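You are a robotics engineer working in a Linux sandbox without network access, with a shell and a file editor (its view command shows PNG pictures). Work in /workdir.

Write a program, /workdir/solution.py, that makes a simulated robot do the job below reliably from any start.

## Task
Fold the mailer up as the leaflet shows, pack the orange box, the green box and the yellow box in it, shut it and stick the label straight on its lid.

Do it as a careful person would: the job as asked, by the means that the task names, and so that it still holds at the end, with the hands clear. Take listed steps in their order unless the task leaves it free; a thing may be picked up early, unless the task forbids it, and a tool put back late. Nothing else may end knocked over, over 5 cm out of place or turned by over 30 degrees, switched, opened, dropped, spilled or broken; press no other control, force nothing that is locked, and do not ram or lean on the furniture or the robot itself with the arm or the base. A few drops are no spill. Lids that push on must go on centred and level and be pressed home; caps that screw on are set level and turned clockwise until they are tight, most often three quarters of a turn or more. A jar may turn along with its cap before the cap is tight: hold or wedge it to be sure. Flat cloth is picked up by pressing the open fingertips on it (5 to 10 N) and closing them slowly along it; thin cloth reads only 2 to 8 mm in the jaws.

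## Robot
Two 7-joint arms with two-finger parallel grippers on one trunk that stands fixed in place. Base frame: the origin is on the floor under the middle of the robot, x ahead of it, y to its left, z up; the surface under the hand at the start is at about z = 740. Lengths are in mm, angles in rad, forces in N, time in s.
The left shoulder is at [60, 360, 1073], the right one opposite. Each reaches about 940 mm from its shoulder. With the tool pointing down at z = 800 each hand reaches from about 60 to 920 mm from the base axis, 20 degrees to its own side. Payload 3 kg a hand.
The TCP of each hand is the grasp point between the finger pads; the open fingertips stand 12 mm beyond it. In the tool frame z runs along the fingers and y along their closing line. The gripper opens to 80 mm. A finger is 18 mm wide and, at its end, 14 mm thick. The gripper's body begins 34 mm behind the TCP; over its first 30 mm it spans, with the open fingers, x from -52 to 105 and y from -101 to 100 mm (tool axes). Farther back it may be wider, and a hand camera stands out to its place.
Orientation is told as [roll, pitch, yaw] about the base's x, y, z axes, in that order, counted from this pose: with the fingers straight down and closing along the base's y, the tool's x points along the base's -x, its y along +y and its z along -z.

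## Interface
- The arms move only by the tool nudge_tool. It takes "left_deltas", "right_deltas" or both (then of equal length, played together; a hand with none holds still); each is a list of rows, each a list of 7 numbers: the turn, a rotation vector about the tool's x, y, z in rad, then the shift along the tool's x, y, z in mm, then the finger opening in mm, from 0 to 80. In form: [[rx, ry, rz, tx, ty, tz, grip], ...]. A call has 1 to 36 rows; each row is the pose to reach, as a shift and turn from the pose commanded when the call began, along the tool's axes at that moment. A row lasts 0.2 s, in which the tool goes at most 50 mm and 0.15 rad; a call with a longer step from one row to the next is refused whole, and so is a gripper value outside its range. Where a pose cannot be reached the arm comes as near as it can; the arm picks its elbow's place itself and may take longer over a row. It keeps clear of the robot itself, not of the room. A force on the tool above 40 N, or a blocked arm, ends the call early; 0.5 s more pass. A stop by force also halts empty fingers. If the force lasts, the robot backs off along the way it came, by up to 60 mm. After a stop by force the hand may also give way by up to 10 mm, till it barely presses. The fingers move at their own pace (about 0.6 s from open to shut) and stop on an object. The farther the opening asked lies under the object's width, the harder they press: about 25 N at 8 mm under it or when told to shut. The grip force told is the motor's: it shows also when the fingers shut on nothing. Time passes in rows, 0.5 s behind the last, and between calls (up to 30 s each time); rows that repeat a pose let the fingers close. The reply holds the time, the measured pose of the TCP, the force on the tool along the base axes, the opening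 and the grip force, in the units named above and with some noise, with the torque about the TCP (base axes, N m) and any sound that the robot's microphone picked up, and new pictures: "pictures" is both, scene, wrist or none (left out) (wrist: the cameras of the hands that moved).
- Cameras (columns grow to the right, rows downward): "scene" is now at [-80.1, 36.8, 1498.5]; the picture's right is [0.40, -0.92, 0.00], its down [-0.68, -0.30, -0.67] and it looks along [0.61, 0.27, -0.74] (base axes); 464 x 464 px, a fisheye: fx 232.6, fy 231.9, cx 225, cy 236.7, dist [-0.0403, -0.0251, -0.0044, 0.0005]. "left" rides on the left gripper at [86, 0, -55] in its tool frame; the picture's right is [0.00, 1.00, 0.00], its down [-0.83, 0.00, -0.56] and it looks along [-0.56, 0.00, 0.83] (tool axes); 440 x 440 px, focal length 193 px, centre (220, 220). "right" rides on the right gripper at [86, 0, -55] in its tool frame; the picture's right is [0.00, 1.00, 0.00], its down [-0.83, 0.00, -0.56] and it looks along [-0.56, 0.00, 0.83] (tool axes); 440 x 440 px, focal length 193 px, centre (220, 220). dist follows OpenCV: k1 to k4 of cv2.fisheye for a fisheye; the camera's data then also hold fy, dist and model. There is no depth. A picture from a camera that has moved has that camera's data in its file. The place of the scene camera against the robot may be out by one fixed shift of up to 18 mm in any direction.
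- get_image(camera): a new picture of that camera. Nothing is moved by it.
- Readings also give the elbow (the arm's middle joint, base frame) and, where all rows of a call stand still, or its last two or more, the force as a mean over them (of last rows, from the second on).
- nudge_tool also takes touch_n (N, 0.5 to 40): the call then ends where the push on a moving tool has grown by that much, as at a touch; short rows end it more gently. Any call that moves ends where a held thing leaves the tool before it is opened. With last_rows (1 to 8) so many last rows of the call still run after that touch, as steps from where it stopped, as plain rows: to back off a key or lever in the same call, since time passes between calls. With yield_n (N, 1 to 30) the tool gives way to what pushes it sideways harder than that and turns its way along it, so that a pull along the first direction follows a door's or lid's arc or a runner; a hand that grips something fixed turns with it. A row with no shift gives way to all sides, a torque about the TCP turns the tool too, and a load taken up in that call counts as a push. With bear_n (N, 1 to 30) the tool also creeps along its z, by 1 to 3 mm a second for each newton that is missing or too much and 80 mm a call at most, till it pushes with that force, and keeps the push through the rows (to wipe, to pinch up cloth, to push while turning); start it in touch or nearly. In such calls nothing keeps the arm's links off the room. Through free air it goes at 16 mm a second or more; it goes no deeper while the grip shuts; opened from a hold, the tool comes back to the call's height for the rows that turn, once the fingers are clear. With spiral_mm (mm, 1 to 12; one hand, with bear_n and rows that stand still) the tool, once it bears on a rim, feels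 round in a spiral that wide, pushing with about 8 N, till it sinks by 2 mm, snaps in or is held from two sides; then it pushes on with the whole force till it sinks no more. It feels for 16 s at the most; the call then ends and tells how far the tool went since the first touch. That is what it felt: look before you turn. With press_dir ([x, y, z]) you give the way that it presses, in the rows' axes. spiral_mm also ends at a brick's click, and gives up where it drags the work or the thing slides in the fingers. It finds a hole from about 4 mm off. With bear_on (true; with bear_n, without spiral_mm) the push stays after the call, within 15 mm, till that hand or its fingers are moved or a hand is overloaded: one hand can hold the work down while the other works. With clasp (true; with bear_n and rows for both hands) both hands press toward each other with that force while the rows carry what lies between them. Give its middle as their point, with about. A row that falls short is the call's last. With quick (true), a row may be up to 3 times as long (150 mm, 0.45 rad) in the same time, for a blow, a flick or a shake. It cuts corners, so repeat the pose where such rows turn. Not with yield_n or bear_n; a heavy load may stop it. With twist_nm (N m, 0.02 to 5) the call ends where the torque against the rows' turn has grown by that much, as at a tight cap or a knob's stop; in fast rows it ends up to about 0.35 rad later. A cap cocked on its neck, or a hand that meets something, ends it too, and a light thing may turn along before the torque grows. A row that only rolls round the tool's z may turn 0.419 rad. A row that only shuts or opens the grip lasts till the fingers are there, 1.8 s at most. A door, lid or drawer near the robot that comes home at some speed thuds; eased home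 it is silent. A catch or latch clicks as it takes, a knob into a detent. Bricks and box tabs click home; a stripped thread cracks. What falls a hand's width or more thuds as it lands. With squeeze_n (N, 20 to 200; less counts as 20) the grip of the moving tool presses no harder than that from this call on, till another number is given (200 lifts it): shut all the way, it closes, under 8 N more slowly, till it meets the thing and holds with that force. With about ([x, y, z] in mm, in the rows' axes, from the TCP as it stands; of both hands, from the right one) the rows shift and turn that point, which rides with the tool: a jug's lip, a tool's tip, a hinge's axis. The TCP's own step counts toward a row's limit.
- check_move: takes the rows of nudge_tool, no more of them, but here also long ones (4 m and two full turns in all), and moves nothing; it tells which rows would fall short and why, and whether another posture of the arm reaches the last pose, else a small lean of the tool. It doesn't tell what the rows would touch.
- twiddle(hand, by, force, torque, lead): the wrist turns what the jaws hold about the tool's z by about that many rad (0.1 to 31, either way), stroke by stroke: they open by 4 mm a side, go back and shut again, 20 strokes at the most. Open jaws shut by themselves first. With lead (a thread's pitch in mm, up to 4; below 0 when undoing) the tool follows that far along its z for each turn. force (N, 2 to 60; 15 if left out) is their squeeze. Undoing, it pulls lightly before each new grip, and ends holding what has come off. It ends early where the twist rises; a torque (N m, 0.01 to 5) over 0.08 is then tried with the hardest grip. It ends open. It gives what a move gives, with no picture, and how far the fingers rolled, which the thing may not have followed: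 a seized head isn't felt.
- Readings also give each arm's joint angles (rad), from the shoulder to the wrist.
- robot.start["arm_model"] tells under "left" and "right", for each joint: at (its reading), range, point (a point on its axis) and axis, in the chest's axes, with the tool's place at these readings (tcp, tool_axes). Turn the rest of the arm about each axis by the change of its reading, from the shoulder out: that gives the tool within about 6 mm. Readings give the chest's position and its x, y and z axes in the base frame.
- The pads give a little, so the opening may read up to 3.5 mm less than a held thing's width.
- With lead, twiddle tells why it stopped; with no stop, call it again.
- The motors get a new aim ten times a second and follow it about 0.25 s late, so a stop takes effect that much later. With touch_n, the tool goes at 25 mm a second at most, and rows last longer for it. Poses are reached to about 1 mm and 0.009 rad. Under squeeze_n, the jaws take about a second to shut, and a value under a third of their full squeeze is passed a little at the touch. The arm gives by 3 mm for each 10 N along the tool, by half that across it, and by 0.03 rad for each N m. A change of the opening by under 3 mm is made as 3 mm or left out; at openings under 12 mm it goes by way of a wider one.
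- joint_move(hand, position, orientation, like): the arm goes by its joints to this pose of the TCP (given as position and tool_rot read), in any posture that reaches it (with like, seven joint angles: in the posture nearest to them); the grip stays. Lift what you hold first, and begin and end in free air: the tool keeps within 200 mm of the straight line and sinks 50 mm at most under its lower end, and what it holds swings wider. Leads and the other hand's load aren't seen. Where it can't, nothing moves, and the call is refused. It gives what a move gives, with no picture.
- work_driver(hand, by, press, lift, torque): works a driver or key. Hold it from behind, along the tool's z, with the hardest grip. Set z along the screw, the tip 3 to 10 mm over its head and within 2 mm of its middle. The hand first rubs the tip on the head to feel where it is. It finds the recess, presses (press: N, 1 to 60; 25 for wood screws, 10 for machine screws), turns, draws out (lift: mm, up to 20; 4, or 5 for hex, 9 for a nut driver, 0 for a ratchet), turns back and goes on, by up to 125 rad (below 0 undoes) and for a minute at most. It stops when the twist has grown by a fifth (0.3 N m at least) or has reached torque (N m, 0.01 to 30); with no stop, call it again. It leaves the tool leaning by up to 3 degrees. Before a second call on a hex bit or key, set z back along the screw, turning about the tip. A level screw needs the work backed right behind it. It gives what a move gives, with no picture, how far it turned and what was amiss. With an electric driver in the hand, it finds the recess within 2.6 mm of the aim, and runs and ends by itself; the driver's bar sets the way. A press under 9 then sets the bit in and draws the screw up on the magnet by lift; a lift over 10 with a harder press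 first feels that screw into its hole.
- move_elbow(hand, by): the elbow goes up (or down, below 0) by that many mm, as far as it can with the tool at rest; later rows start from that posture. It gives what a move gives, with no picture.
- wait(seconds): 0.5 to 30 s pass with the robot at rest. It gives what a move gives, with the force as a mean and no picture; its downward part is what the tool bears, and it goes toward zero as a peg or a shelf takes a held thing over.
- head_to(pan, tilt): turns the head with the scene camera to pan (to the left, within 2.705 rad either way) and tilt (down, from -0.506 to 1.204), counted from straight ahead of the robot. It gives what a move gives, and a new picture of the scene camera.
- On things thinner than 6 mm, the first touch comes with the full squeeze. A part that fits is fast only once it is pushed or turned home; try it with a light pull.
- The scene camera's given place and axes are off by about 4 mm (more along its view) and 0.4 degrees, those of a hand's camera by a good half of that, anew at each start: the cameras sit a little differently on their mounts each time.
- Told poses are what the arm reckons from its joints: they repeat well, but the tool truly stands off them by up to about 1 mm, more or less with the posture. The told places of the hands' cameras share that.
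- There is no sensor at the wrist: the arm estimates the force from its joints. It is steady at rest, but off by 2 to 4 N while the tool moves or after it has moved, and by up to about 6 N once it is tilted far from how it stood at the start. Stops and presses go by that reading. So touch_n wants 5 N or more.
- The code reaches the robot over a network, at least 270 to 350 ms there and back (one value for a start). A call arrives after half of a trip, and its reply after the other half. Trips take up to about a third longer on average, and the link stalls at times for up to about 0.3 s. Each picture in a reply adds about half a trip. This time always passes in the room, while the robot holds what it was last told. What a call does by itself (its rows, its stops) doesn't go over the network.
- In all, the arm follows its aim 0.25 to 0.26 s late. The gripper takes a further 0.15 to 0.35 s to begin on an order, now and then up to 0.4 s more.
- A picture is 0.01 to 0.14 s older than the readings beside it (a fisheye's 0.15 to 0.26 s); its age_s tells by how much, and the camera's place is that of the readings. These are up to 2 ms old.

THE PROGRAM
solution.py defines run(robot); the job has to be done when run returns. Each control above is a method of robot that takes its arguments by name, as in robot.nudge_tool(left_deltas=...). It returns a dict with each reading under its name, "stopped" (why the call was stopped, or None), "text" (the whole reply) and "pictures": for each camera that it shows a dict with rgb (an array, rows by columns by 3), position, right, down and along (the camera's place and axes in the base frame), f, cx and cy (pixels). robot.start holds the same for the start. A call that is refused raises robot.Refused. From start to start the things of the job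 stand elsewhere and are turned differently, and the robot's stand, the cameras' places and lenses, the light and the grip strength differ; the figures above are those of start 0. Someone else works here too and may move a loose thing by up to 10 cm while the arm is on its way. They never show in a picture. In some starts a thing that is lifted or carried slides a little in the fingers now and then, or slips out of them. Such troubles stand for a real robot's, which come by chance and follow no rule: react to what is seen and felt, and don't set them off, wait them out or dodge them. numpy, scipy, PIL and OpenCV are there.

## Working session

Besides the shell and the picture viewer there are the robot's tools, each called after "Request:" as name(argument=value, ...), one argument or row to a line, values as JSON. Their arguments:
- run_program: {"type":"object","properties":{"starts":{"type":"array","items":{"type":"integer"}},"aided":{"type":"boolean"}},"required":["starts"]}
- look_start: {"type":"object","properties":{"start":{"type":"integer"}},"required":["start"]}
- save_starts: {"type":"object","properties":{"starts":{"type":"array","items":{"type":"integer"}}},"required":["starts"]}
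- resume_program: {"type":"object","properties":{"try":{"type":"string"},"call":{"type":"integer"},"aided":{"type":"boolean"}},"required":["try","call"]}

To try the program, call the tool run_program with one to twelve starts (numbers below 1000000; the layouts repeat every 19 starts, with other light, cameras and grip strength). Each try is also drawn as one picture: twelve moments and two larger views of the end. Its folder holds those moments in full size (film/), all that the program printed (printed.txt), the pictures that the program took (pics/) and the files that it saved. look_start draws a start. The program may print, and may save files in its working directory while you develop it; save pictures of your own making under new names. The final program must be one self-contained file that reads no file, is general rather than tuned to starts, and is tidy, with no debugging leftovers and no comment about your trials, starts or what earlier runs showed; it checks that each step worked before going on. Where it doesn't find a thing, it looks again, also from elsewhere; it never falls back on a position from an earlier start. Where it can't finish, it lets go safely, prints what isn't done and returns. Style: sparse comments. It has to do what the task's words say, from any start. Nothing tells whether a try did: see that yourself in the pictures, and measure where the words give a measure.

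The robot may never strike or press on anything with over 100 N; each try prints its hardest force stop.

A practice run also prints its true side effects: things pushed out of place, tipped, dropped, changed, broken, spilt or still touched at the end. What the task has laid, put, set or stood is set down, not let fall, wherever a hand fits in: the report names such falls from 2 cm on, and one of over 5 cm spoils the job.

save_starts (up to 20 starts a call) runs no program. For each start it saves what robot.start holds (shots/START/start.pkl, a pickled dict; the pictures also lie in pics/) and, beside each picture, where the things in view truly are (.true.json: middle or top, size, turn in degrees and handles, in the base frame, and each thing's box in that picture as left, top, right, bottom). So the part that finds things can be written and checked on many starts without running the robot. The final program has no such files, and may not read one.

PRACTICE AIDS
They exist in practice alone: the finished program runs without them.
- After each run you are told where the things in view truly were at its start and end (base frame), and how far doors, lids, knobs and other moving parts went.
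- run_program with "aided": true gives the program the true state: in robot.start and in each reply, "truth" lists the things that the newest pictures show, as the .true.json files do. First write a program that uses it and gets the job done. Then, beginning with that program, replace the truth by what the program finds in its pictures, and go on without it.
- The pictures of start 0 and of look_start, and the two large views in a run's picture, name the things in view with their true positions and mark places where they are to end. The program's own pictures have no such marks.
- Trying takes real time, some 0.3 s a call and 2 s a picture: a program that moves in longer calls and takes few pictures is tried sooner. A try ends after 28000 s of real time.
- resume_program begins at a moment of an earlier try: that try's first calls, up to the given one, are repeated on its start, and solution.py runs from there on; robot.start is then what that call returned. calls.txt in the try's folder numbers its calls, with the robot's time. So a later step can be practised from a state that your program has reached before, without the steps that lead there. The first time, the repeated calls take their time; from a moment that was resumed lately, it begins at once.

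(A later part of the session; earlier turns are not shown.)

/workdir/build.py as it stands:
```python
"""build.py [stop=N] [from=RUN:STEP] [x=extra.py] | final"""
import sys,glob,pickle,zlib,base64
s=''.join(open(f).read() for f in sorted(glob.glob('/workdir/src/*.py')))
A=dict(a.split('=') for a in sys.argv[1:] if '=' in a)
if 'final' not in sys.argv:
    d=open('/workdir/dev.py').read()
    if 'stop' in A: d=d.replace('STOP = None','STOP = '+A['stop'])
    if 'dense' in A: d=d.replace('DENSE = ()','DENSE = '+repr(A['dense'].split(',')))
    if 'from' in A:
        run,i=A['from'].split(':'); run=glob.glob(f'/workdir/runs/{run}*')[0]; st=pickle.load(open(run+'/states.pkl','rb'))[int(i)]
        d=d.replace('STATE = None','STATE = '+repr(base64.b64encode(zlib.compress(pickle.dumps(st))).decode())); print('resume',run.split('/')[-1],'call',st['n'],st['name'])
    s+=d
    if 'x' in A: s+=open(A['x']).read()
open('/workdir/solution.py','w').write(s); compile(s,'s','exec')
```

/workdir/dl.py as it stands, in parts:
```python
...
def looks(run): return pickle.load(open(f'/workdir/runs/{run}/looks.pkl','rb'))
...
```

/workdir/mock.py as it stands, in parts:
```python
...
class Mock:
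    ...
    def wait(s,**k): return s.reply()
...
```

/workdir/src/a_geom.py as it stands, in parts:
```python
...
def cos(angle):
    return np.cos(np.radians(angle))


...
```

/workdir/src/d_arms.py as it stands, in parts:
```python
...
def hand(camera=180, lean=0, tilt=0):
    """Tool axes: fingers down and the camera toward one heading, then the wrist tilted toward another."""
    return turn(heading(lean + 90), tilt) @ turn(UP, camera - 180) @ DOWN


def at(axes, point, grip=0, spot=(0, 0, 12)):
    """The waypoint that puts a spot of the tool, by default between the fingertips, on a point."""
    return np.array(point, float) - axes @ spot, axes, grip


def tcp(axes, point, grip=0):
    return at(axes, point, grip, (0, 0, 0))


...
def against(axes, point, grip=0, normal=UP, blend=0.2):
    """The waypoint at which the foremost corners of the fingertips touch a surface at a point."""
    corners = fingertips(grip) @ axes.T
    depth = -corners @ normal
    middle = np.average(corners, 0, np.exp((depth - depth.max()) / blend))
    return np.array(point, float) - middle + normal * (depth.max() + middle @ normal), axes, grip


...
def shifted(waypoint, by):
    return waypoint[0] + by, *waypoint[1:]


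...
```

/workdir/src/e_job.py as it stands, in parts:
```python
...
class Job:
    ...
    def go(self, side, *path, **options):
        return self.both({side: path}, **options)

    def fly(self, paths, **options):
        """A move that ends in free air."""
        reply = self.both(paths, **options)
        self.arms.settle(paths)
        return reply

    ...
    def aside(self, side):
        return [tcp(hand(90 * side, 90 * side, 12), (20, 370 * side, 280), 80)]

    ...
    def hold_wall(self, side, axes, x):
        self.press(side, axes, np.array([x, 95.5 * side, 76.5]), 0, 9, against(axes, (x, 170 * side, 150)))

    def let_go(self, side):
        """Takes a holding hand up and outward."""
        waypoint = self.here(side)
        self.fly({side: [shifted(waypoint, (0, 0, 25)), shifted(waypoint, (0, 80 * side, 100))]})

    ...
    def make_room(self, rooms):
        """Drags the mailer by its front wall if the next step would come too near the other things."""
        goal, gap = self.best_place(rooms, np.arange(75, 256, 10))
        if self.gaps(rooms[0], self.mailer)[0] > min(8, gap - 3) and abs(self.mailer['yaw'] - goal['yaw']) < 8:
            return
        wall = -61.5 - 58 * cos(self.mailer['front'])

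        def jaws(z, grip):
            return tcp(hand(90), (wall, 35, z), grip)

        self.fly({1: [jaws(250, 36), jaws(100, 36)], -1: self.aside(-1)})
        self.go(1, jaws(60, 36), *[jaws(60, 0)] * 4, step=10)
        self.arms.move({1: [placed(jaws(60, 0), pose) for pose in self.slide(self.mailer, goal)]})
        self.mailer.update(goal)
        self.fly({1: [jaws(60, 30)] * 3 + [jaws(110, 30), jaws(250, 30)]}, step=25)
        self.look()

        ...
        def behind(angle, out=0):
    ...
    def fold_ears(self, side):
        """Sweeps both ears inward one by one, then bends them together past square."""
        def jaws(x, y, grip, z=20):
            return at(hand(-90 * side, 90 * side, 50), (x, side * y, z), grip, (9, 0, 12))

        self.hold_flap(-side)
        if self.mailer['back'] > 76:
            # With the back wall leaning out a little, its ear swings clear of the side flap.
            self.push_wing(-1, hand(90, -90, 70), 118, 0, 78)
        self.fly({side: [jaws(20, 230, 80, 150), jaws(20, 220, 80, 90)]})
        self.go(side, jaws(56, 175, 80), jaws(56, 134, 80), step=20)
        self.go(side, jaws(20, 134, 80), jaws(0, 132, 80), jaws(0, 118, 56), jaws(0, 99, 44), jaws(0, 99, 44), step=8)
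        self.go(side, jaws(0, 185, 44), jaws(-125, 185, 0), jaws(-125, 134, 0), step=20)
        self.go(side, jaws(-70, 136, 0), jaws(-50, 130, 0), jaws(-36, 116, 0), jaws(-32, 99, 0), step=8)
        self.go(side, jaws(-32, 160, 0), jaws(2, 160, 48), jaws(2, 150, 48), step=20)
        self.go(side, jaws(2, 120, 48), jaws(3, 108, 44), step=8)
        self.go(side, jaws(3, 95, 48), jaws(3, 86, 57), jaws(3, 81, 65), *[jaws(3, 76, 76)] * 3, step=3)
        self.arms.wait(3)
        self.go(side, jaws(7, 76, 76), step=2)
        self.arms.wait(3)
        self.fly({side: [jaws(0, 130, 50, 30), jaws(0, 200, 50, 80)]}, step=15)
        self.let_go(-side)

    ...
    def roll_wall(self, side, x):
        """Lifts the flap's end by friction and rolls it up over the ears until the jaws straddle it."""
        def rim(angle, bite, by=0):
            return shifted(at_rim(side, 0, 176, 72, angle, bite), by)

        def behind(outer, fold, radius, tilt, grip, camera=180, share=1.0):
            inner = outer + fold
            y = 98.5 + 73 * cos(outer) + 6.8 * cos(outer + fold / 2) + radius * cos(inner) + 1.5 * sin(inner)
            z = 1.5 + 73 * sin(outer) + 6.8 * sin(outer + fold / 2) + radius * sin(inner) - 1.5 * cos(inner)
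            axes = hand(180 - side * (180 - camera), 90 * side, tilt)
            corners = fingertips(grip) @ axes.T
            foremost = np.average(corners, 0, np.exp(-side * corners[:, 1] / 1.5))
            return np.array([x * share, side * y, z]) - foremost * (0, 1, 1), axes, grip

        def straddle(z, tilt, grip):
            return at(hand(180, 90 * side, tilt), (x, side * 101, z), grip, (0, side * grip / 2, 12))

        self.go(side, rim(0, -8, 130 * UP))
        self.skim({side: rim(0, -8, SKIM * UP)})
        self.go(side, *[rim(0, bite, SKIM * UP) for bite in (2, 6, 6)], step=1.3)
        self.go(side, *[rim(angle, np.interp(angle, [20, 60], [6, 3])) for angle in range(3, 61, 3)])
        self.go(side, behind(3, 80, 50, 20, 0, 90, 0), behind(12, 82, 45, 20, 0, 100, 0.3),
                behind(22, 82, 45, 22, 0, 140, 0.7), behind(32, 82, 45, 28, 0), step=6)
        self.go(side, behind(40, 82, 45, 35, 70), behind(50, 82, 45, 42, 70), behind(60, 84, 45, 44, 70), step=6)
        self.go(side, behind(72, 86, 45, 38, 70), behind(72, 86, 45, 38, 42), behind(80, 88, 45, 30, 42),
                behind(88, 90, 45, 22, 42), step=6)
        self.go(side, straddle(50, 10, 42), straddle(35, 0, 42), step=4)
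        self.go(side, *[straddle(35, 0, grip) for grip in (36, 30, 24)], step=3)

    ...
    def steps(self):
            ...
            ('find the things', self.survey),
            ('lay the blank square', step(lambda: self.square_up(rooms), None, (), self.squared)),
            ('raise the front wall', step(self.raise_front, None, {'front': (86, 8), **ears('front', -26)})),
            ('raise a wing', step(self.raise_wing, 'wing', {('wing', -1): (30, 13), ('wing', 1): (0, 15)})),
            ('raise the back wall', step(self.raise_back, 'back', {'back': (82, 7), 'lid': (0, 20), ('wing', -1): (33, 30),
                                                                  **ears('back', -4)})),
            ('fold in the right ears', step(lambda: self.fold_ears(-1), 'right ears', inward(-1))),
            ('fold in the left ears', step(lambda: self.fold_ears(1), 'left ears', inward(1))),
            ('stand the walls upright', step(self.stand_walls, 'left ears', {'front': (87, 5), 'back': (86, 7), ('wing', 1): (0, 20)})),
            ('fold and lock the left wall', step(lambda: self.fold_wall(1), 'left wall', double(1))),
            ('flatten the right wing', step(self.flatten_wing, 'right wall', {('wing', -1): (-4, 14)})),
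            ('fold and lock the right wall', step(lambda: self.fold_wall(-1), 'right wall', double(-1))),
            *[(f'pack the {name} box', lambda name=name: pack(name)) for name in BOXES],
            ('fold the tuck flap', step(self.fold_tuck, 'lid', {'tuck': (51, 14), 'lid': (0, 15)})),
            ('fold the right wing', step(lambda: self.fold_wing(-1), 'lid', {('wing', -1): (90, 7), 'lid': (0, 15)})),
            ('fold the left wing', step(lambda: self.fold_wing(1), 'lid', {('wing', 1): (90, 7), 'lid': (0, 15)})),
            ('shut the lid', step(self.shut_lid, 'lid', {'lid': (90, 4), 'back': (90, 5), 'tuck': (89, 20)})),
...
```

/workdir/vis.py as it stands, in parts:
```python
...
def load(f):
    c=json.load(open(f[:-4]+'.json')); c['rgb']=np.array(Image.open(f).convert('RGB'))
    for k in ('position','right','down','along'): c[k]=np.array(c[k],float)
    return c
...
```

```bash
cd /workdir; for s in 9 2; do sed -n '/^== 6/,/^== 7/p' runs/064_start$s/log.txt | cut -c1-150 | grep -v SEEN; done; python3 - <<'E'
import pickle
for s in (9,):
    f=open(f'runs/064_start{s}/looks.pkl','rb')
    while True:
        try: r=pickle.load(f)
        except EOFError: break
        T=r['truth']; print(r['n'], [ (k,T[k]['centre'],T[k]['yaw']) for k in ('label','label feeder') if k in T])
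E
```

```text
== 6 fold in the left ears call 75
   ROOM left ears now -10 best (426.5,-40.0,0.0) 10
76 t=304 make_room:798  l[9] e=0.9,0.2,-0.7 w=36.2 r[9] e=0.1,-0.4,-0.3 w=79.8 
77 t=307 make_room:799  l[8] e=-0.2,0.4,0.2 w=2.8 
78 t=309 make_room:800  l[6] e=-0.1,0.1,0.2 w=2.8 lF=1,-1,5 
79 t=313 make_room:802  l[11] e=-0.3,-0.7,-0.3 w=29.6 
80 t=316 overview:723  l[7] e=-0.5,-0.8,0.0 w=80.0 r[7] e=0.3,-0.0,0.5 w=79.8 
81 t=319 press:675  r[7] e=-0.8,0.5,0.0 w=79.8 
82 t=322 press:676  r[9] e=0.1,0.3,9.6 w=80.0 rF=-8,0,32 
83 t=328 fold_ears:929  l[27] e=-0.5,-0.1,0.6 w=80.0 rF=-7,1,31 
84 t=331 fold_ears:930  l[8] e=-0.4,-0.0,0.1 w=80.0 rF=-7,1,32 
85 t=335 fold_ears:931  l[14] e=0.2,0.4,-0.1 w=44.2 rF=-6,-2,31 
86 t=339 fold_ears:932  l[15] e=0.0,-0.5,-0.3 w=0.0 rF=-6,-1,31 
87 t=343 fold_ears:933  l[16] e=0.4,0.5,-0.1 w=0.0 rF=-5,-1,31 
88 t=346 fold_ears:934  l[7] e=0.5,-0.3,0.1 w=48.4 rF=-5,-1,31 
89 t=348 fold_ears:935  l[6] e=0.6,0.2,0.4 w=43.8 rF=-3,-2,31 
90 t=352 fold_ears:936  l[14] e=1.2,2.2,0.1 w=76.0 lF=1,5,0 rF=-3,-3,31 
91 t=356 fold_ears:937  lF=1,4,0 rF=-3,-3,31 
92 t=357 fold_ears:938  l[2] e=-0.5,0.4,0.6 w=75.8 rF=-3,-3,31 
93 t=361 fold_ears:939  rF=-3,-3,31 
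94 t=364 fold_ears:940  l[10] e=-0.4,-0.2,-0.0 w=49.6 rF=-2,-3,30 
95 t=365 let_go:688  r[4] e=-0.5,-0.4,-0.5 w=79.8 
96 t=372 overview:723  l[29] e=0.7,-0.3,0.1 w=79.6 r[29] e=0.8,0.4,0.0 w=79.8 
== 7 stand the walls upright call 96
== 6 fold in the left ears call 76
   ROOM left ears now -44 best (426.3,130.0,0.0) -12
77 t=290 make_room:798  l[9] e=-0.5,-0.3,0.1 w=36.0 r[9] e=0.3,0.8,0.6 w=79.9 
78 t=294 make_room:799  l[9] e=0.6,-0.0,0.4 w=2.9 
79 t=298 make_room:800  l[16] e=-0.1,-0.1,0.3 w=2.9 
80 t=302 make_room:802  l[11] e=0.5,0.3,0.1 w=29.9 
81 t=304 overview:723  l[9] e=-0.2,0.4,-1.2 w=79.9 r[9] e=-0.5,0.4,0.5 w=79.9 
82 t=306 raise_elbow:564  rq=0.0,-0.2,0.6,2.5,0.4,0.8,-1.3  right hand out of reach, approached as far as the arm can: row 1
83 t=309 press:675  r[7] e=-0.2,0.4,-0.4 w=79.9 
84 t=311 press:676  r[9] e=0.7,0.5,9.6 w=79.9 rF=-5,-1,26 
85 t=318 fold_ears:929  l[27] e=-1.1,-0.0,1.0 w=79.9 rF=-6,-1,27 
86 t=320 fold_ears:930  l[8] e=0.0,0.0,-1.3 w=79.9 rF=-5,-1,25 
87 t=324 fold_ears:931  l[14] e=-0.2,0.6,-1.0 w=44.3 lF=-4,5,-1 rF=-2,-5,27 
88 t=328 fold_ears:932  l[15] e=-0.2,0.7,-0.7 w=0.0 rF=-2,-4,26 
89 t=332 fold_ears:933  l[16] e=0.1,0.9,-0.7 w=0.0 rF=-2,-5,27 
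90 t=334 fold_ears:934  l[7] e=-0.1,0.6,-0.8 w=47.9 rF=-2,-2,24 
91 t=336 fold_ears:935  l[6] e=0.4,0.7,-1.1 w=44.3 rF=-1,-2,24 
92 t=339 fold_ears:936  l[14] e=0.8,2.7,-0.4 w=75.6 lF=-2,7,-0 rF=-1,-3,24 
93 t=343 fold_ears:937  lF=-2,6,-0 rF=-1,-3,24 
94 t=344 fold_ears:938  l[2] e=-0.6,0.2,-0.5 w=75.2 lF=-6,4,0 rF=-1,-2,24 
95 t=348 fold_ears:939  lF=-5,3,0 rF=-1,-2,24 
96 t=351 fold_ears:940  l[10] e=-0.1,0.5,-0.5 w=50.4 rF=-1,-3,24 
97 t=353 let_go:688  r[4] e=-0.1,0.1,-0.4 w=79.9 
98 t=359 overview:723  l[29] e=1.3,-1.2,-0.0 w=79.9 r[29] e=0.4,-0.3,0.3 w=79.9 
99 t=361 raise_elbow:564  rq=-0.2,-0.3,0.8,2.5,0.5,0.8,-1.3  right hand out of reach, approached as far as the arm can: row 1
== 7 stand the walls upright call 99
2 [('label', [501.0, 381.0, 815.0], -83.0), ('label feeder', [527.0, 384.0, 777.0], -83.0)]
2 [('label', [501.0, 381.0, 815.0], -83.0), ('label feeder', [527.0, 384.0, 777.0], -83.0)]
5 []
6 [('label', [501.0, 381.0, 815.0], -83.0)]
12 [('label', [501.0, 381.0, 815.0], -83.0)]
22 [('label', [501.0, 381.0, 815.0], -83.0)]
27 [('label', [501.0, 381.0, 815.0], -83.0)]
34 [('label', [501.0, 381.0, 815.0], -83.0)]
51 [('label', [499.0, 387.0, 815.0], -85.0)]
56 [('label', [499.0, 387.0, 815.0], -85.0)]
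75 [('label', [499.0, 387.0, 815.0], -85.0)]
80 [('label', [499.0, 387.0, 815.0], -85.0)]
96 [('label', [499.0, 387.0, 815.0], -85.0)]
105 [('label', [499.0, 387.0, 815.0], -85.0)]
114 [('label', [499.0, 387.0, 815.0], -85.0)]
123 [('label', [499.0, 387.0, 815.0], -85.0)]
```

```bash
cd /workdir; python3 - <<'E'
s=open('src/e_job.py').read()
s=s.replace("{'front': (87, 5), 'back': (86, 7)","{'front': (90, 6), 'back': (88, 5)")
old="[shifted(waypoint, (0, 0, 25)), shifted(waypoint, (0, 80 * side, 100))]"
assert old in s
s=s.replace(old,"[shifted(waypoint, (0, 3 * side, 70)), shifted(waypoint, (0, 80 * side, 130))]")
open('src/e_job.py','w').write(s)
E
python3 build.py from=064_start2:6 stop=11 dense=fold_ears,fold_wall
```

```text
resume 064_start2 call 76 fold in the left ears
```

Request:
resume_program(
  try="064_start2",
  call=76,
  aided=true,
)

```text
start 2: the program ran to its end; ended at 832 s after 158 calls; force stops 2, the hardest at 55 N; side effects: none; picture: runs/065_start2/film.png
truly, at the start (base frame, mm): mailer middle [455.0, -37.0, 741.0], turned -91.0 degrees; orange box middle [673.0, -384.0, 756.0], turned 88.0 degrees; mailer inside top [459.0, -37.0, 743.0], turned -91.0 degrees; green box middle [590.0, -376.0, 756.0], turned 81.0 degrees; yellow box middle [506.0, -368.0, 756.0], turned 87.0 degrees; label middle [618.0, 248.0, 815.0], turned -61.0 degrees; mailer right inner wall middle [452.0, -251.0, 741.0], turned to 0.0 degrees (shut 90.0, open 0.0); mailer right wall top middle [453.0, -212.0, 741.0], turned to 0.0 degrees (shut 90.0, open 0.0); mailer right outer wall middle [453.0, -172.0, 741.0], turned to 0.0 degrees (shut 90.0, open 0.0); service kit board middle [589.0, -376.0, 744.0], turned 85.0 degrees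; mailer right back ear middle [550.0, -161.0, 741.0], turned to 0.0 degrees (shut 90.0, open 0.0); mailer left front ear middle [360.0, 87.0, 741.0], turned to -0.0 degrees (shut 90.0, open 0.0); mailer left outer wall middle [457.0, 98.0, 741.0], turned to 0.0 degrees (shut 90.0, open 0.0); mailer right front ear middle [357.0, -159.0, 741.0], turned to 0.0 degrees (shut 90.0, open 0.0); mailer front wall middle [357.0, -36.0, 741.0], turned to 0.0 degrees (shut 90.0, open 0.0); mailer left wall top middle [458.0, 138.0, 741.0], turned to 0.0 degrees (shut 90.0, open 0.0)
truly, at the end (base frame, mm): mailer middle [479.0, 23.0, 741.0], turned -89.0 degrees; orange box middle [673.0, -384.0, 756.0], turned 88.0 degrees; mailer inside top [483.0, 23.0, 743.0], turned -89.0 degrees; green box middle [590.0, -376.0, 756.0], turned 81.0 degrees; yellow box middle [506.0, -368.0, 756.0], turned 87.0 degrees; label middle [618.0, 248.0, 815.0], turned -61.0 degrees; mailer left lid wing middle [542.0, 138.0, 875.0], turned to 0.8 degrees (shut 90.0, open 0.0); mailer right lid wing middle [548.0, -90.0, 874.0], turned to -4.0 degrees (shut 90.0, open 0.0); mailer tuck flap middle [548.0, 24.0, 967.0], turned to -0.7 degrees (shut 90.0, open 0.0); mailer left wall top middle [477.0, 118.0, 815.0], turned to 85.4 degrees (shut 90.0, open 0.0); mailer right inner wall middle [481.0, -173.0, 772.0], turned to 59.2 degrees (shut 90.0, open 0.0); mailer lid middle [544.0, 24.0, 874.0], turned to -0.7 degrees (shut 90.0, open 0.0); mailer left outer wall middle [477.0, 122.0, 778.0], turned to 89.6 degrees (shut 90.0, open 0.0); mailer left back ear middle [512.0, 119.0, 777.0], turned to 89.5 degrees (shut 90.0, open 0.0); mailer left inner wall middle [477.0, 115.0, 779.0],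 turned to 94.0 degrees (shut 90.0, open 0.0); mailer right back ear middle [515.0, -72.0, 777.0], turned to 89.4 degrees (shut 90.0, open 0.0)
truly, parts that move: mailer right inner wall turns from 90 (shut) to 0 (open) degrees: 0 at the start, 0 to 106.7 on the way, 59.2 at the end; mailer right wall top turns from 90 (shut) to 0 (open) degrees: 0 at the start, -1 to 9.7 on the way, -0 at the end; mailer right outer wall turns from 90 (shut) to 0 (open) degrees: 0 at the start, -2.7 to 14.5 on the way, 0 at the end; mailer right back ear turns from 90 (shut) to 0 (open) degrees: 0 at the start, -18.6 to 152.6 on the way, 89.4 at the end; mailer left front ear turns from 90 (shut) to 0 (open) degrees: -0 at the start, -47.2 to 153.8 on the way, 89.6 at the end; mailer left outer wall turns from 90 (shut) to 0 (open) degrees: 0 at the start, -0.4 to 90.4 on the way, 89.6 at the end; mailer right front ear turns from 90 (shut) to 0 (open) degrees: 0 at the start, -42.9 to 138.6 on the way, 80.3 at the end; mailer front wall turns from 90 (shut) to 0 (open) degrees: 0 at the start, 0 to 152 on the way, 91 at the end
Stopped in 10 fold and lock the right wall: stopped in row 4 (right hand): the force on the tool passed its limit at 45 N (the readings are from after the stop); the commanded pose is now the measured one
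```

```bash
cd /workdir; cut -c1-190 runs/065_start2/log.txt | grep -v "make_room\|raise_elbow\|overview" | head -150
```

```text
== 6 fold in the left ears call 76
   ROOM left ears now -44 best (426.3,130.0,0.0) -12
   SEEN (415.5,130.3,-0.4) true (415.0,129.0,0.0) tilt 0 ov=0.96 F=92/? B=65/? lFE=-21/-20 lBE=-7/-7 rFE=87/80 rBE=93/90 rW=32/31 cpu 0.4
83 t=308 press:675  r[7] e=0.4,0.0,0.3 w=79.9 
        T (415.0,129.0,0.0) tilt 0 F=90 B=66 rFE=80 rBE=90 rW=31
84 t=311 press:676  r[9] e=0.3,0.0,9.6 w=79.9 rF=-5,0,28 
        T (416.0,129.0,0.0) tilt 0 F=90 B=66 rFE=80 rBE=90 rW=31
85 t=318 fold_ears:929  l[27] e=-0.6,0.6,0.5 w=79.6 rF=-6,-0,29 
        T (416.0,129.0,0.0) tilt 0 lFE=-20 lBE=-7 rFE=80 rBE=90
86 t=320 fold_ears:930  l[8] e=-0.0,-0.4,-0.0 w=79.6 rF=-5,1,26 
        T (416.0,129.0,0.0) tilt 0 lFE=-20 lBE=-7 rFE=80 rBE=90
87 t=324 fold_ears:931  l[14] e=0.1,0.4,-0.9 w=44.3 rF=-2,-4,27 
        T (421.0,126.0,-1.0) tilt 1 F=92 lFE=-47 lBE=81 rFE=80 rBE=90
88 t=328 fold_ears:932  l[15] e=0.3,-0.2,-0.2 w=0.0 rF=-3,-4,27 
        T (421.0,126.0,-1.0) tilt 0 lFE=-23 rFE=80 rBE=90 rW=31
89 t=333 fold_ears:933  l[16] e=-0.1,0.5,0.3 w=0.0 lF=-5,4,-1 rF=-2,-3,27 
        T (421.0,126.0,-1.0) tilt 0 F=87 lFE=80 lBE=47 rFE=80 rBE=90
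90 t=335 fold_ears:934  l[7] e=-0.1,-0.5,-0.4 w=47.9 lF=-5,2,-2 rF=-2,-3,26 
        T (421.0,126.0,-1.0) tilt 0 lFE=39 lBE=40 rFE=80 rBE=90
91 t=338 fold_ears:935  l[6] e=0.3,0.5,-0.6 w=44.3 lF=-3,5,-2 rF=-1,-2,26 
        T (425.0,126.0,-3.0) tilt 0 F=88 lFE=63 lBE=72 rFE=80 rBE=90
92 t=341 fold_ears:936  l[14] e=0.8,1.6,-0.4 w=76.3 lF=-1,6,-1 rF=-0,-3,27 
        T (423.0,126.0,-2.0) tilt 0 F=71 lFE=154 lBE=125 rFE=80 rBE=90
93 t=346 fold_ears:937  lF=-2,6,-1 rF=-1,-3,27 
94 t=347 fold_ears:938  l[2] e=-0.4,0.0,-0.4 w=76.0 lF=-4,2,-1 rF=-1,-3,27 
        T (423.0,126.0,-2.0) tilt 0 F=72 lFE=148 lBE=132 rFE=80 rBE=90
95 t=351 fold_ears:939  lF=-4,3,-1 rF=-1,-3,27 
96 t=354 fold_ears:940  l[10] e=0.5,0.2,-0.5 w=49.7 rF=-1,-3,28 
        T (423.0,126.0,-2.0) tilt 0 lFE=89 lBE=77 rFE=80 rBE=90
97 t=356 let_go:688  r[5] e=-1.1,0.2,0.1 w=79.9 
        T (422.0,126.0,-2.0) tilt 0 lFE=89 lBE=76 rFE=80 rBE=90 rW=31
   SEEN (422.2,126.1,-2.1) true (422.0,126.0,-2.0) tilt 0 ov=0.96 F=75/? B=69/? lFE=92/89 lBE=79/76 rFE=87/80 rBE=93/90 rW=32/31 cpu 1.1
== 7 stand the walls upright call 99
   ROOM left ears now -17 best (426.3,130.0,0.0) -12
   SEEN (410.5,129.8,-0.6) true (410.0,128.0,0.0) tilt 0 ov=0.96 F=92/? B=72/? lFE=92/89 lBE=79/76 rFE=87/80 rBE=93/90 rW=30/31 cpu 0.6
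106 t=386 press:675  r[7] e=-0.8,-1.4,0.4 w=79.9 
107 t=388 press:676  r[10] e=-0.1,-0.8,9.6 w=79.9 rF=-9,-4,29 
108 t=395 stand_walls:947  l[27] e=-0.5,-0.5,0.2 w=0.0 rF=-9,-3,29 
109 t=400 stand_walls:948  l[22] e=0.7,0.3,-0.6 w=0.0 rF=-6,-4,28 
110 t=403 push_wing:916  l[11] e=0.9,-0.1,-1.1 w=0.0 rF=-7,-2,28 
111 t=405 push_wing:917  l[6] e=0.6,0.3,0.5 w=0.0 rF=-7,-3,28 
112 t=408 push_wing:918  l[5] e=0.7,-0.2,0.3 w=0.0 rF=-7,-1,28 
113 t=409 let_go:688  r[5] e=0.1,-0.0,-0.7 w=79.9 
   SEEN (411.5,128.6,-0.7) true (411.0,129.0,-1.0) tilt 0 ov=0.95 F=93/? B=87/? lFE=93/89 lBE=79/76 rFE=87/80 rBE=93/90 rW=28/31 cpu 0.9
== 8 fold and lock the left wall call 115
   ROOM left wall now 0 best (466.3,95.0,0.0) 20
   SEEN (480.3,95.7,-0.3) true (480.0,96.0,0.0) tilt 0 ov=0.95 F=92/? B=82/? lFE=93/89 lBE=78/76 rFE=87/80 rBE=93/90 rW=28/31 cpu 0.6
121 t=438 press:675  r[7] e=-0.5,-0.0,0.3 w=79.9 
        T (480.0,96.0,0.0) tilt 0 F=90 B=81 rFE=80 rBE=90 rW=31
122 t=441 press:676  r[9] e=-0.6,0.2,9.7 w=79.9 rF=-10,-2,28 
        T (480.0,96.0,0.0) tilt 0 F=90 B=81 rFE=80 rBE=90 rW=31
123 t=443 roll_wall:985  l[4] e=-0.9,-0.2,0.2 w=0.0 rF=-10,-2,29 
        T (480.0,96.0,0.0) tilt 0 rFE=80 rBE=90 rW=31
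124 t=445 skim:692  l[4] e=-0.3,0.0,0.1 w=0.0 rF=-10,-1,28 
        T (480.0,96.0,0.0) tilt 0 lBE=76 rFE=80 rBE=90 rW=31
125 t=447 skim:693  l[5] e=-0.8,0.4,-0.4 w=0.0 rF=-9,-1,28 
        T (480.0,96.0,0.0) tilt 0 lBE=76 rFE=80 rBE=90 rW=31
126 t=451 roll_wall:987  l[13] e=-0.6,5.4,0.0 w=0.0 lF=-1,12,1 rF=-6,-4,27 
        T (481.0,94.0,0.0) tilt 0 lBE=76 rFE=80 rBE=90 rW=31
127 t=456 roll_wall:988  l[20] e=0.3,1.1,0.4 w=0.0 rF=-5,-5,28 
        T (481.0,93.0,0.0) tilt 0 lFE=89 lBE=76 lI=34 rFE=80 rBE=90
128 t=461 roll_wall:989  l[20] e=0.3,0.8,0.4 w=0.0 rF=-3,-4,25 
        T (484.0,94.0,-1.0) tilt 0 lFE=89 lBE=76 lO=30 lT=22 lI=60 rFE=80 rBE=90
129 t=465 roll_wall:991  l[12] e=0.0,0.5,0.1 w=69.8 rF=-4,-4,27 
        T (483.0,94.0,-1.0) tilt 0 lFE=89 lBE=80 lO=57 lT=22 lI=69 rFE=80 rBE=90
130 t=468 roll_wall:992  l[12] e=0.1,0.9,0.1 w=42.1 lF=-4,1,0 rF=-4,-4,27 
        T (483.0,94.0,-1.0) tilt 0 F=90 lFE=89 lBE=88 lO=84 lT=21 lI=82 rFE=80 rBE=90
131 t=471 roll_wall:994  l[10] e=0.7,-1.3,1.7 w=42.5 rF=-3,-3,27 
        T (483.0,94.0,-1.0) tilt 0 F=90 lFE=90 lBE=90 lO=90 lT=22 lI=120 rFE=80 rBE=90
132 t=473 roll_wall:995  l[3] e=-0.2,-4.4,1.1 w=33.1 lF=-3,-12,4 rF=-2,3,26 
        T (483.0,97.0,0.0) tilt 0 F=90 lFE=90 lBE=90 lO=90 lT=31 lI=118 rFE=80 rBE=90
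133 t=476 latch_wall:1002  l[7] e=-0.3,-5.5,0.3 w=27.0 lF=-2,-13,-0 rF=-1,6,24 
        T (483.0,98.0,0.0) tilt 1 F=90 lFE=90 lBE=90 lO=90 lT=39 lI=116 rFE=80 rBE=90 rO=-3
134 t=480 latch_wall:1006  l[13] e=0.2,-1.5,0.6 w=18.4 rF=-1,7,24 
        T (483.0,99.0,0.0) tilt 0 F=90 lFE=90 lBE=90 lO=90 lT=49 lI=117 rFE=80 rBE=90
135 t=484 latch_wall:1006  l[13] e=0.6,1.5,0.6 w=9.4 lF=-1,4,2 rF=-2,4,24 
        T (483.0,98.0,0.0) tilt 0 F=90 lFE=90 lBE=90 lO=90 lT=55 lI=123 rFE=80 rBE=90
136 t=486 latch_wall:1007  l[8] e=1.2,1.7,9.0 w=9.0 lF=-5,9,23 rF=-1,4,24 
        T (483.0,97.0,0.0) tilt 0 F=90 lFE=90 lBE=90 lO=90 lT=59 lI=120 rFE=80 rBE=90
137 t=490 latch_wall:1012  l[12] e=1.5,2.7,9.9 w=9.4 lF=-8,9,26 rF=-1,4,24 
        T (483.0,97.0,0.0) tilt 0 F=90 lFE=90 lBE=90 lO=90 lT=61 lI=118 rFE=80 rBE=90
138 t=494 latch_wall:1012  l[13] e=1.8,2.5,9.8 w=9.4 lF=-8,11,26 rF=-1,4,24 
        T (483.0,97.0,0.0) tilt 0 F=90 lFE=90 lBE=90 lO=90 lT=68 lI=112 rFE=80 rBE=90
139 t=498 latch_wall:1012  l[13] e=2.0,2.6,9.3 w=9.4 lF=-5,9,24 rF=-2,2,25 
        T (484.0,97.0,-1.0) tilt 0 F=90 lFE=90 lBE=90 lO=90 lT=76 lI=104 rFE=80 rBE=90
140 t=501 latch_wall:1012  l[13] e=2.0,2.4,9.5 w=9.4 lF=-4,10,24 rF=-1,2,24  heard: click, click
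        T (484.0,97.0,-1.0) tilt 0 F=90 lFE=90 lBE=90 lO=90 lT=85 lI=96 rFE=80 rBE=90
141 t=503 latch_wall:1015  l[5] e=1.2,0.7,0.4 w=9.4 rF=-2,2,25 
        T (483.0,97.0,0.0) tilt 0 F=90 lFE=90 lBE=90 lO=90 lT=85 lI=95 rFE=80 rBE=90
142 t=506 latch_wall:1017  l[7] e=-1.2,-1.0,-0.9 w=36.4 rF=-1,2,24 
        T (483.0,97.0,0.0) tilt 0 lFE=90 lBE=90 lO=90 lT=84 lI=96 rFE=80
143 t=508 let_go:688  r[5] e=-1.1,-0.0,-1.1 w=79.9 
        T (482.0,96.0,0.0) tilt 0 F=90 B=88 lFE=90 lBE=90 lO=90 lT=84 lI=96
   SEEN (482.8,95.8,-0.6) true (482.0,96.0,0.0) tilt 0 ov=0.95 F=92/? B=89/? lFE=84/? lBE=81/90 lO=91/90 lT=69/84 lI=103/96 rFE=87/80 rBE=93/90 rW=28/31 cpu 1.4
== 9 flatten the right wing call 144
   ROOM right wall now 2 best (476.3,5.0,0.0) 23
   SEEN (478.5,4.1,-0.5) true (478.0,4.0,0.0) tilt 0 ov=0.94 F=92/? B=89/? lFE=84/? lBE=82/90 lO=90/90 lT=69/84 lI=103/96 rFE=87/80 rBE=93/90 rW=28/31 cpu 0.6
150 t=536 press:675  l[16] e=-0.6,-0.9,-0.6 w=0.0 
151 t=538 press:676  l[8] e=0.1,-0.4,6.7 w=0.0 lF=-8,0,18 
152 t=546 push_wing:916  lF=-7,-0,18 r[31] e=-0.6,0.3,0.3 w=0.0 
153 t=549 push_wing:917  lF=-6,1,17 r[11] e=-0.1,-0.4,0.1 w=0.0 rF=-6,-0,1 
154 t=551 push_wing:918  lF=-5,1,17 r[5] e=-0.4,-0.2,0.5 w=0.0 
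155 t=552 let_go:688  l[5] e=-0.3,0.4,0.4 w=0.0 rF=-5,-0,2 
   SEEN (481.5,5.7,0.5) true (481.0,6.0,1.0) tilt 0 ov=0.94 F=92/? B=88/? lFE=84/? lBE=81/90 lO=91/90 lT=68/84 lI=103/96 rFE=87/80 rBE=94/90 rW=-4/-4 cpu 0.7
== 10 fold and lock the right wall call 156
   ROOM right wall now 20 best (476.3,5.0,0.0) 23
157 t=566 press:675  l[16] e=0.5,-0.2,-0.1 w=0.0 
        T (481.0,6.0,1.0) tilt 0 F=90 B=88 lFE=90 lBE=90 lO=90 lT=84 lI=96 rW=-4
158 t=568 press:676  l[9] e=0.8,-0.4,7.0 w=0.0 lF=-5,0,16 
        T (481.0,6.0,1.0) tilt 0 F=90 B=88 lFE=90 lBE=90 lO=90 lT=84 lI=96 rW=-4
159 t=570 roll_wall:985  lF=-6,1,18 r[4] e=-0.2,-0.0,-0.6 w=0.0 
        T (481.0,6.0,1.0) tilt 0 F=90 B=88 lFE=90 lO=90 lT=84 lI=96 rW=-4
160 t=572 skim:692  lF=-6,0,16 r[4] e=0.8,0.2,-0.5 w=0.0 
        T (481.0,6.0,1.0) tilt 0 F=90 B=88 lFE=90 lO=90 lT=84 lI=95
161 t=574 skim:693  lF=-5,0,16 r[4] e=0.1,0.1,0.7 w=0.0 
        T (481.0,6.0,1.0) tilt 0 F=90 B=88 lFE=90 lO=90 lT=84 lI=95
162 t=578 roll_wall:987  lF=-4,3,17 r[13] e=-0.5,-3.9,0.6 w=0.0 rF=1,-10,0 
        T (482.0,8.0,1.0) tilt 0 F=90 B=88 lFE=90 lO=90 lT=84 lI=95
163 t=583 roll_wall:988  lF=-4,4,17 r[20] e=-0.0,-1.7,1.8 w=0.0 rF=-1,-4,2 
        T (482.0,9.0,1.0) tilt 0 F=90 B=88 lFE=90 lO=90 lT=84 lI=95 rFE=80 rI=43
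164 t=588 roll_wall:989  lF=-5,2,17 r[20] e=0.1,0.3,0.9 w=0.0 
        T (480.0,8.0,0.0) tilt 0 lFE=90 lBE=90 lO=90 lT=84 lI=95 rFE=80 rO=4 rT=9 rI=90
165 t=590 roll_wall:991  lF=-2,4,4 r[12] e=0.9,-35.6,23.8 w=61.6 STOP stopped in row 4 (right hand): the force on the tool passed its limit at 55 N (the reading
        T (482.0,13.0,-1.0) tilt 0 lFE=90 lBE=90 lO=90 lT=85 lI=95 rFE=80 rI=64
   WITHDRAW stopped in row 4 (right hand): the force on the tool passed  attempt:1201 <lambda>:1246 fold_wall:964 roll_wall:991 go:653 both:650 move:553
166 t=594 withdraw:707  l[13] e=-0.2,-2.6,-2.5 w=0.0 lF=-4,-1,-2 
167 t=598 withdraw:707  lF=-4,-1,-2 r[13] e=-0.9,0.2,0.3 w=69.8 
   SEEN (484.4,21.1,-1.3) true (484.0,21.0,-1.0) tilt 0 ov=0.94 F=92/? B=89/? lFE=85/? lBE=82/90 lO=91/90 lT=67/84 lI=103/95 rFE=90/? rBE=93/90 rW=-4/-4 rT=-40/? rI=88/48 cpu 2.6
   ROOM right wall now 5 best (476.3,5.0,0.0) 23
   SEEN (479.0,4.4,-0.2) true (479.0,5.0,0.0) tilt 0 ov=0.94 F=92/? B=89/? lFE=85/? lBE=82/90 lO=91/90 lT=67/84 lI=103/95 rFE=90/? rBE=93/90 rW=-4/-4 rT=-40/? rI=87/48 cpu 0.6
176 t=626 press:675  l[16] e=1.0,-1.4,0.4 w=0.0 
        T (479.0,5.0,0.0) tilt 0 F=90 B=88 lFE=90 lBE=90 lO=90 lT=84 lI=95 rW=-4
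177 t=628 press:676  l[9] e=1.0,-1.4,6.5 w=0.0 lF=-3,-1,14 
        T (479.0,5.0,0.0) tilt 0 F=90 B=88 lFE=90 lBE=90 lO=90 lT=84 lI=95 rW=-4
178 t=630 roll_wall:985  lF=-4,-1,14 r[4] e=-0.3,-0.7,-0.1 w=0.0 
        T (479.0,5.0,0.0) tilt 0 F=90 B=88 lFE=90 lO=90 lT=84 lI=95 rW=-4 rI=48
179 t=632 skim:692  lF=-3,-1,12 r[4] e=-0.8,-1.3,-0.1 w=0.0 
        T (479.0,5.0,0.0) tilt 0 F=90 B=88 lFE=90 lO=90 lT=84 lI=95 rI=48
180 t=634 skim:693  lF=-2,-1,11 r[5] e=0.5,0.2,0.0 w=0.0 
        T (479.0,5.0,0.0) tilt 0 F=90 B=88 lFE=90 lO=90 lT=84 lI=95 rI=48
181 t=638 roll_wall:987  lF=-3,-1,11 r[13] e=-0.2,0.2,0.4 w=0.0 
        T (479.0,5.0,0.0) tilt 0 F=90 B=88 lFE=90 lO=90 lT=84 lI=95 rI=48
182 t=643 roll_wall:988  lF=-3,-0,11 r[20] e=-0.1,0.4,0.1 w=0.0 
        T (479.0,5.0,0.0) tilt 0 F=90 B=88 lFE=90 lO=90 lT=84 lI=95 rI=55
183 t=648 roll_wall:989  lF=-3,2,12 r[20] e=-0.1,0.7,0.6 w=0.0 
        T (479.0,5.0,0.0) tilt 2 lFE=90 lBE=90 lO=90 lT=84 lI=95 rFE=80 rO=14 rT=9 rI=92
184 t=652 roll_wall:991  lF=-4,0,13 r[12] e=0.3,-0.1,0.2 w=70.2 
        T (479.0,6.0,0.0) tilt 0 lFE=90 lBE=90 lO=90 lT=84 lI=95 rFE=80 rBE=90 rO=6 rT=10 rI=107
185 t=655 roll_wall:992  lF=-3,1,12 r[12] e=0.5,-0.1,-0.1 w=42.5 
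        T (479.0,6.0,0.0) tilt 0 F=90 lFE=90 lBE=90 lO=90 lT=84 lI=95 rFE=80 rBE=90
```

```bash
cd /workdir; grep -A7 "ROOM left wall" runs/065_start2/log.txt | cut -c1-160; python3 - <<'E'
s=open('src/e_job.py').read()
def rep(old,new):
    global s
    assert s.count(old)==1, old
    s=s.replace(old,new)
rep("""        def jaws(x, y, grip, z=20):
            return at(hand(-90 * side, 90 * side, 50), (x, side * y, z), grip, (9, 0, 12))
""","""        def jaws(x, y, grip, z=20, skew=0):
            return at(hand((-90 - skew) * side, (90 - skew) * side, 50), (x, side * y, z), grip, (9, 0, 12))
""")
rep("""        self.go(side, jaws(20, 134, 80), jaws(0, 132, 80), jaws(0, 118, 56), jaws(0, 99, 44), jaws(0, 99, 44), step=8)
        self.go(side, jaws(0, 185, 44),""","""        # The skew keeps the palm off the end of the front ear.
        self.go(side, jaws(20, 134, 80), jaws(0, 132, 80), jaws(2, 122, 56, 20, 6), *[jaws(3, 105, 44, 20, 12)] * 2, step=8)
        self.go(side, jaws(3, 135, 44, 20, 12), jaws(0, 185, 44),""")
rep("""*[jaws(3, 76, 76)] * 3, step=3)
        self.arms.wait(3)
        self.go(side, jaws(7, 76, 76), step=2)
        self.arms.wait(3)
""","""jaws(3, 76, 76), step=3)
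        for x in (-1, 7):
            self.go(side, jaws(x, 76, 76), step=2)
            self.arms.wait(5)
""")
rep("""        self.go(side, behind(3, 80, 50, 20, 0, 90, 0), behind(12, 82, 45, 20, 0, 100, 0.3),
                behind(22, 82, 45, 22, 0, 140, 0.7), behind(32, 82, 45, 28, 0), step=6)
""","""        # Pushing low down, the finger's upward drag raises the outer wall rather than bending the inner one on.
        self.go(side, behind(0, 70, 50, 24, 0, 90, 0), behind(0, 82, 28, 22, 0, 90, 0), behind(12, 82, 32, 20, 0, 100, 0.3),
                behind(22, 82, 38, 22, 0, 140, 0.7), behind(32, 82, 45, 28, 0), step=6)
""")
rep("0, 9, against(axes, (x, 170 * side, 150)))","0, 10.5, against(axes, (x, 170 * side, 150)))")
rep("""        wall = -61.5 - 58 * cos(self.mailer['front'])

        def jaws(z, grip):
            return tcp(hand(90), (wall, 35, z), grip)

        self.fly({1: [jaws(250, 36), jaws(100, 36)], -1: self.aside(-1)})
        self.go(1, jaws(60, 36), *[jaws(60, 0)] * 4, step=10)
""","""
        def jaws(z, grip, front=90):
            return tcp(hand(90), (-61.5 - 58 * cos(front), 35, z), grip)

        front = min(self.mailer['front'], 90)
        self.fly({1: [jaws(250, 36, front), jaws(100, 36, front)], -1: self.aside(-1)})
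        self.go(1, jaws(60, 36, front), jaws(60, 36, (front + 90) / 2), *[jaws(60, 0)] * 4, step=10)
""")
open('src/e_job.py','w').write(s)
E
python3 build.py stop=14 dense=fold_wall; IK=1 TO="stand the walls upright" python3 mock2.py 0 2>&1 | tail -30 | cut -c1-200
```

```text
   ROOM left wall now 0 best (466.3,95.0,0.0) 20
116 t=424 make_room:798  l[9] e=-0.7,-0.2,-0.3 w=35.6 r[9] e=0.2,-0.5,-0.6 w=79.9 
117 t=427 make_room:799  l[8] e=-0.3,0.3,-0.5 w=2.9 
118 t=429 make_room:800  l[9] e=-0.2,0.4,-0.4 w=2.9 
119 t=433 make_room:802  l[11] e=-0.6,1.4,-0.1 w=29.5 
120 t=435 overview:723  l[7] e=0.3,0.2,0.1 w=79.9 r[7] e=0.4,-0.1,-0.1 w=79.9 
   SEEN (480.3,95.7,-0.3) true (480.0,96.0,0.0) tilt 0 ov=0.95 F=92/? B=82/? lFE=93/89 lBE=78/76 rFE=87/80 rBE=93/90 rW=28/31 cpu 0.6
121 t=438 press:675  r[7] e=-0.5,-0.0,0.3 w=79.9 
== start 0
    find the things (523, 65)
    lay the blank square (500, 105)
    fold in the left ears (485, 55)
time 207 calls 89
```

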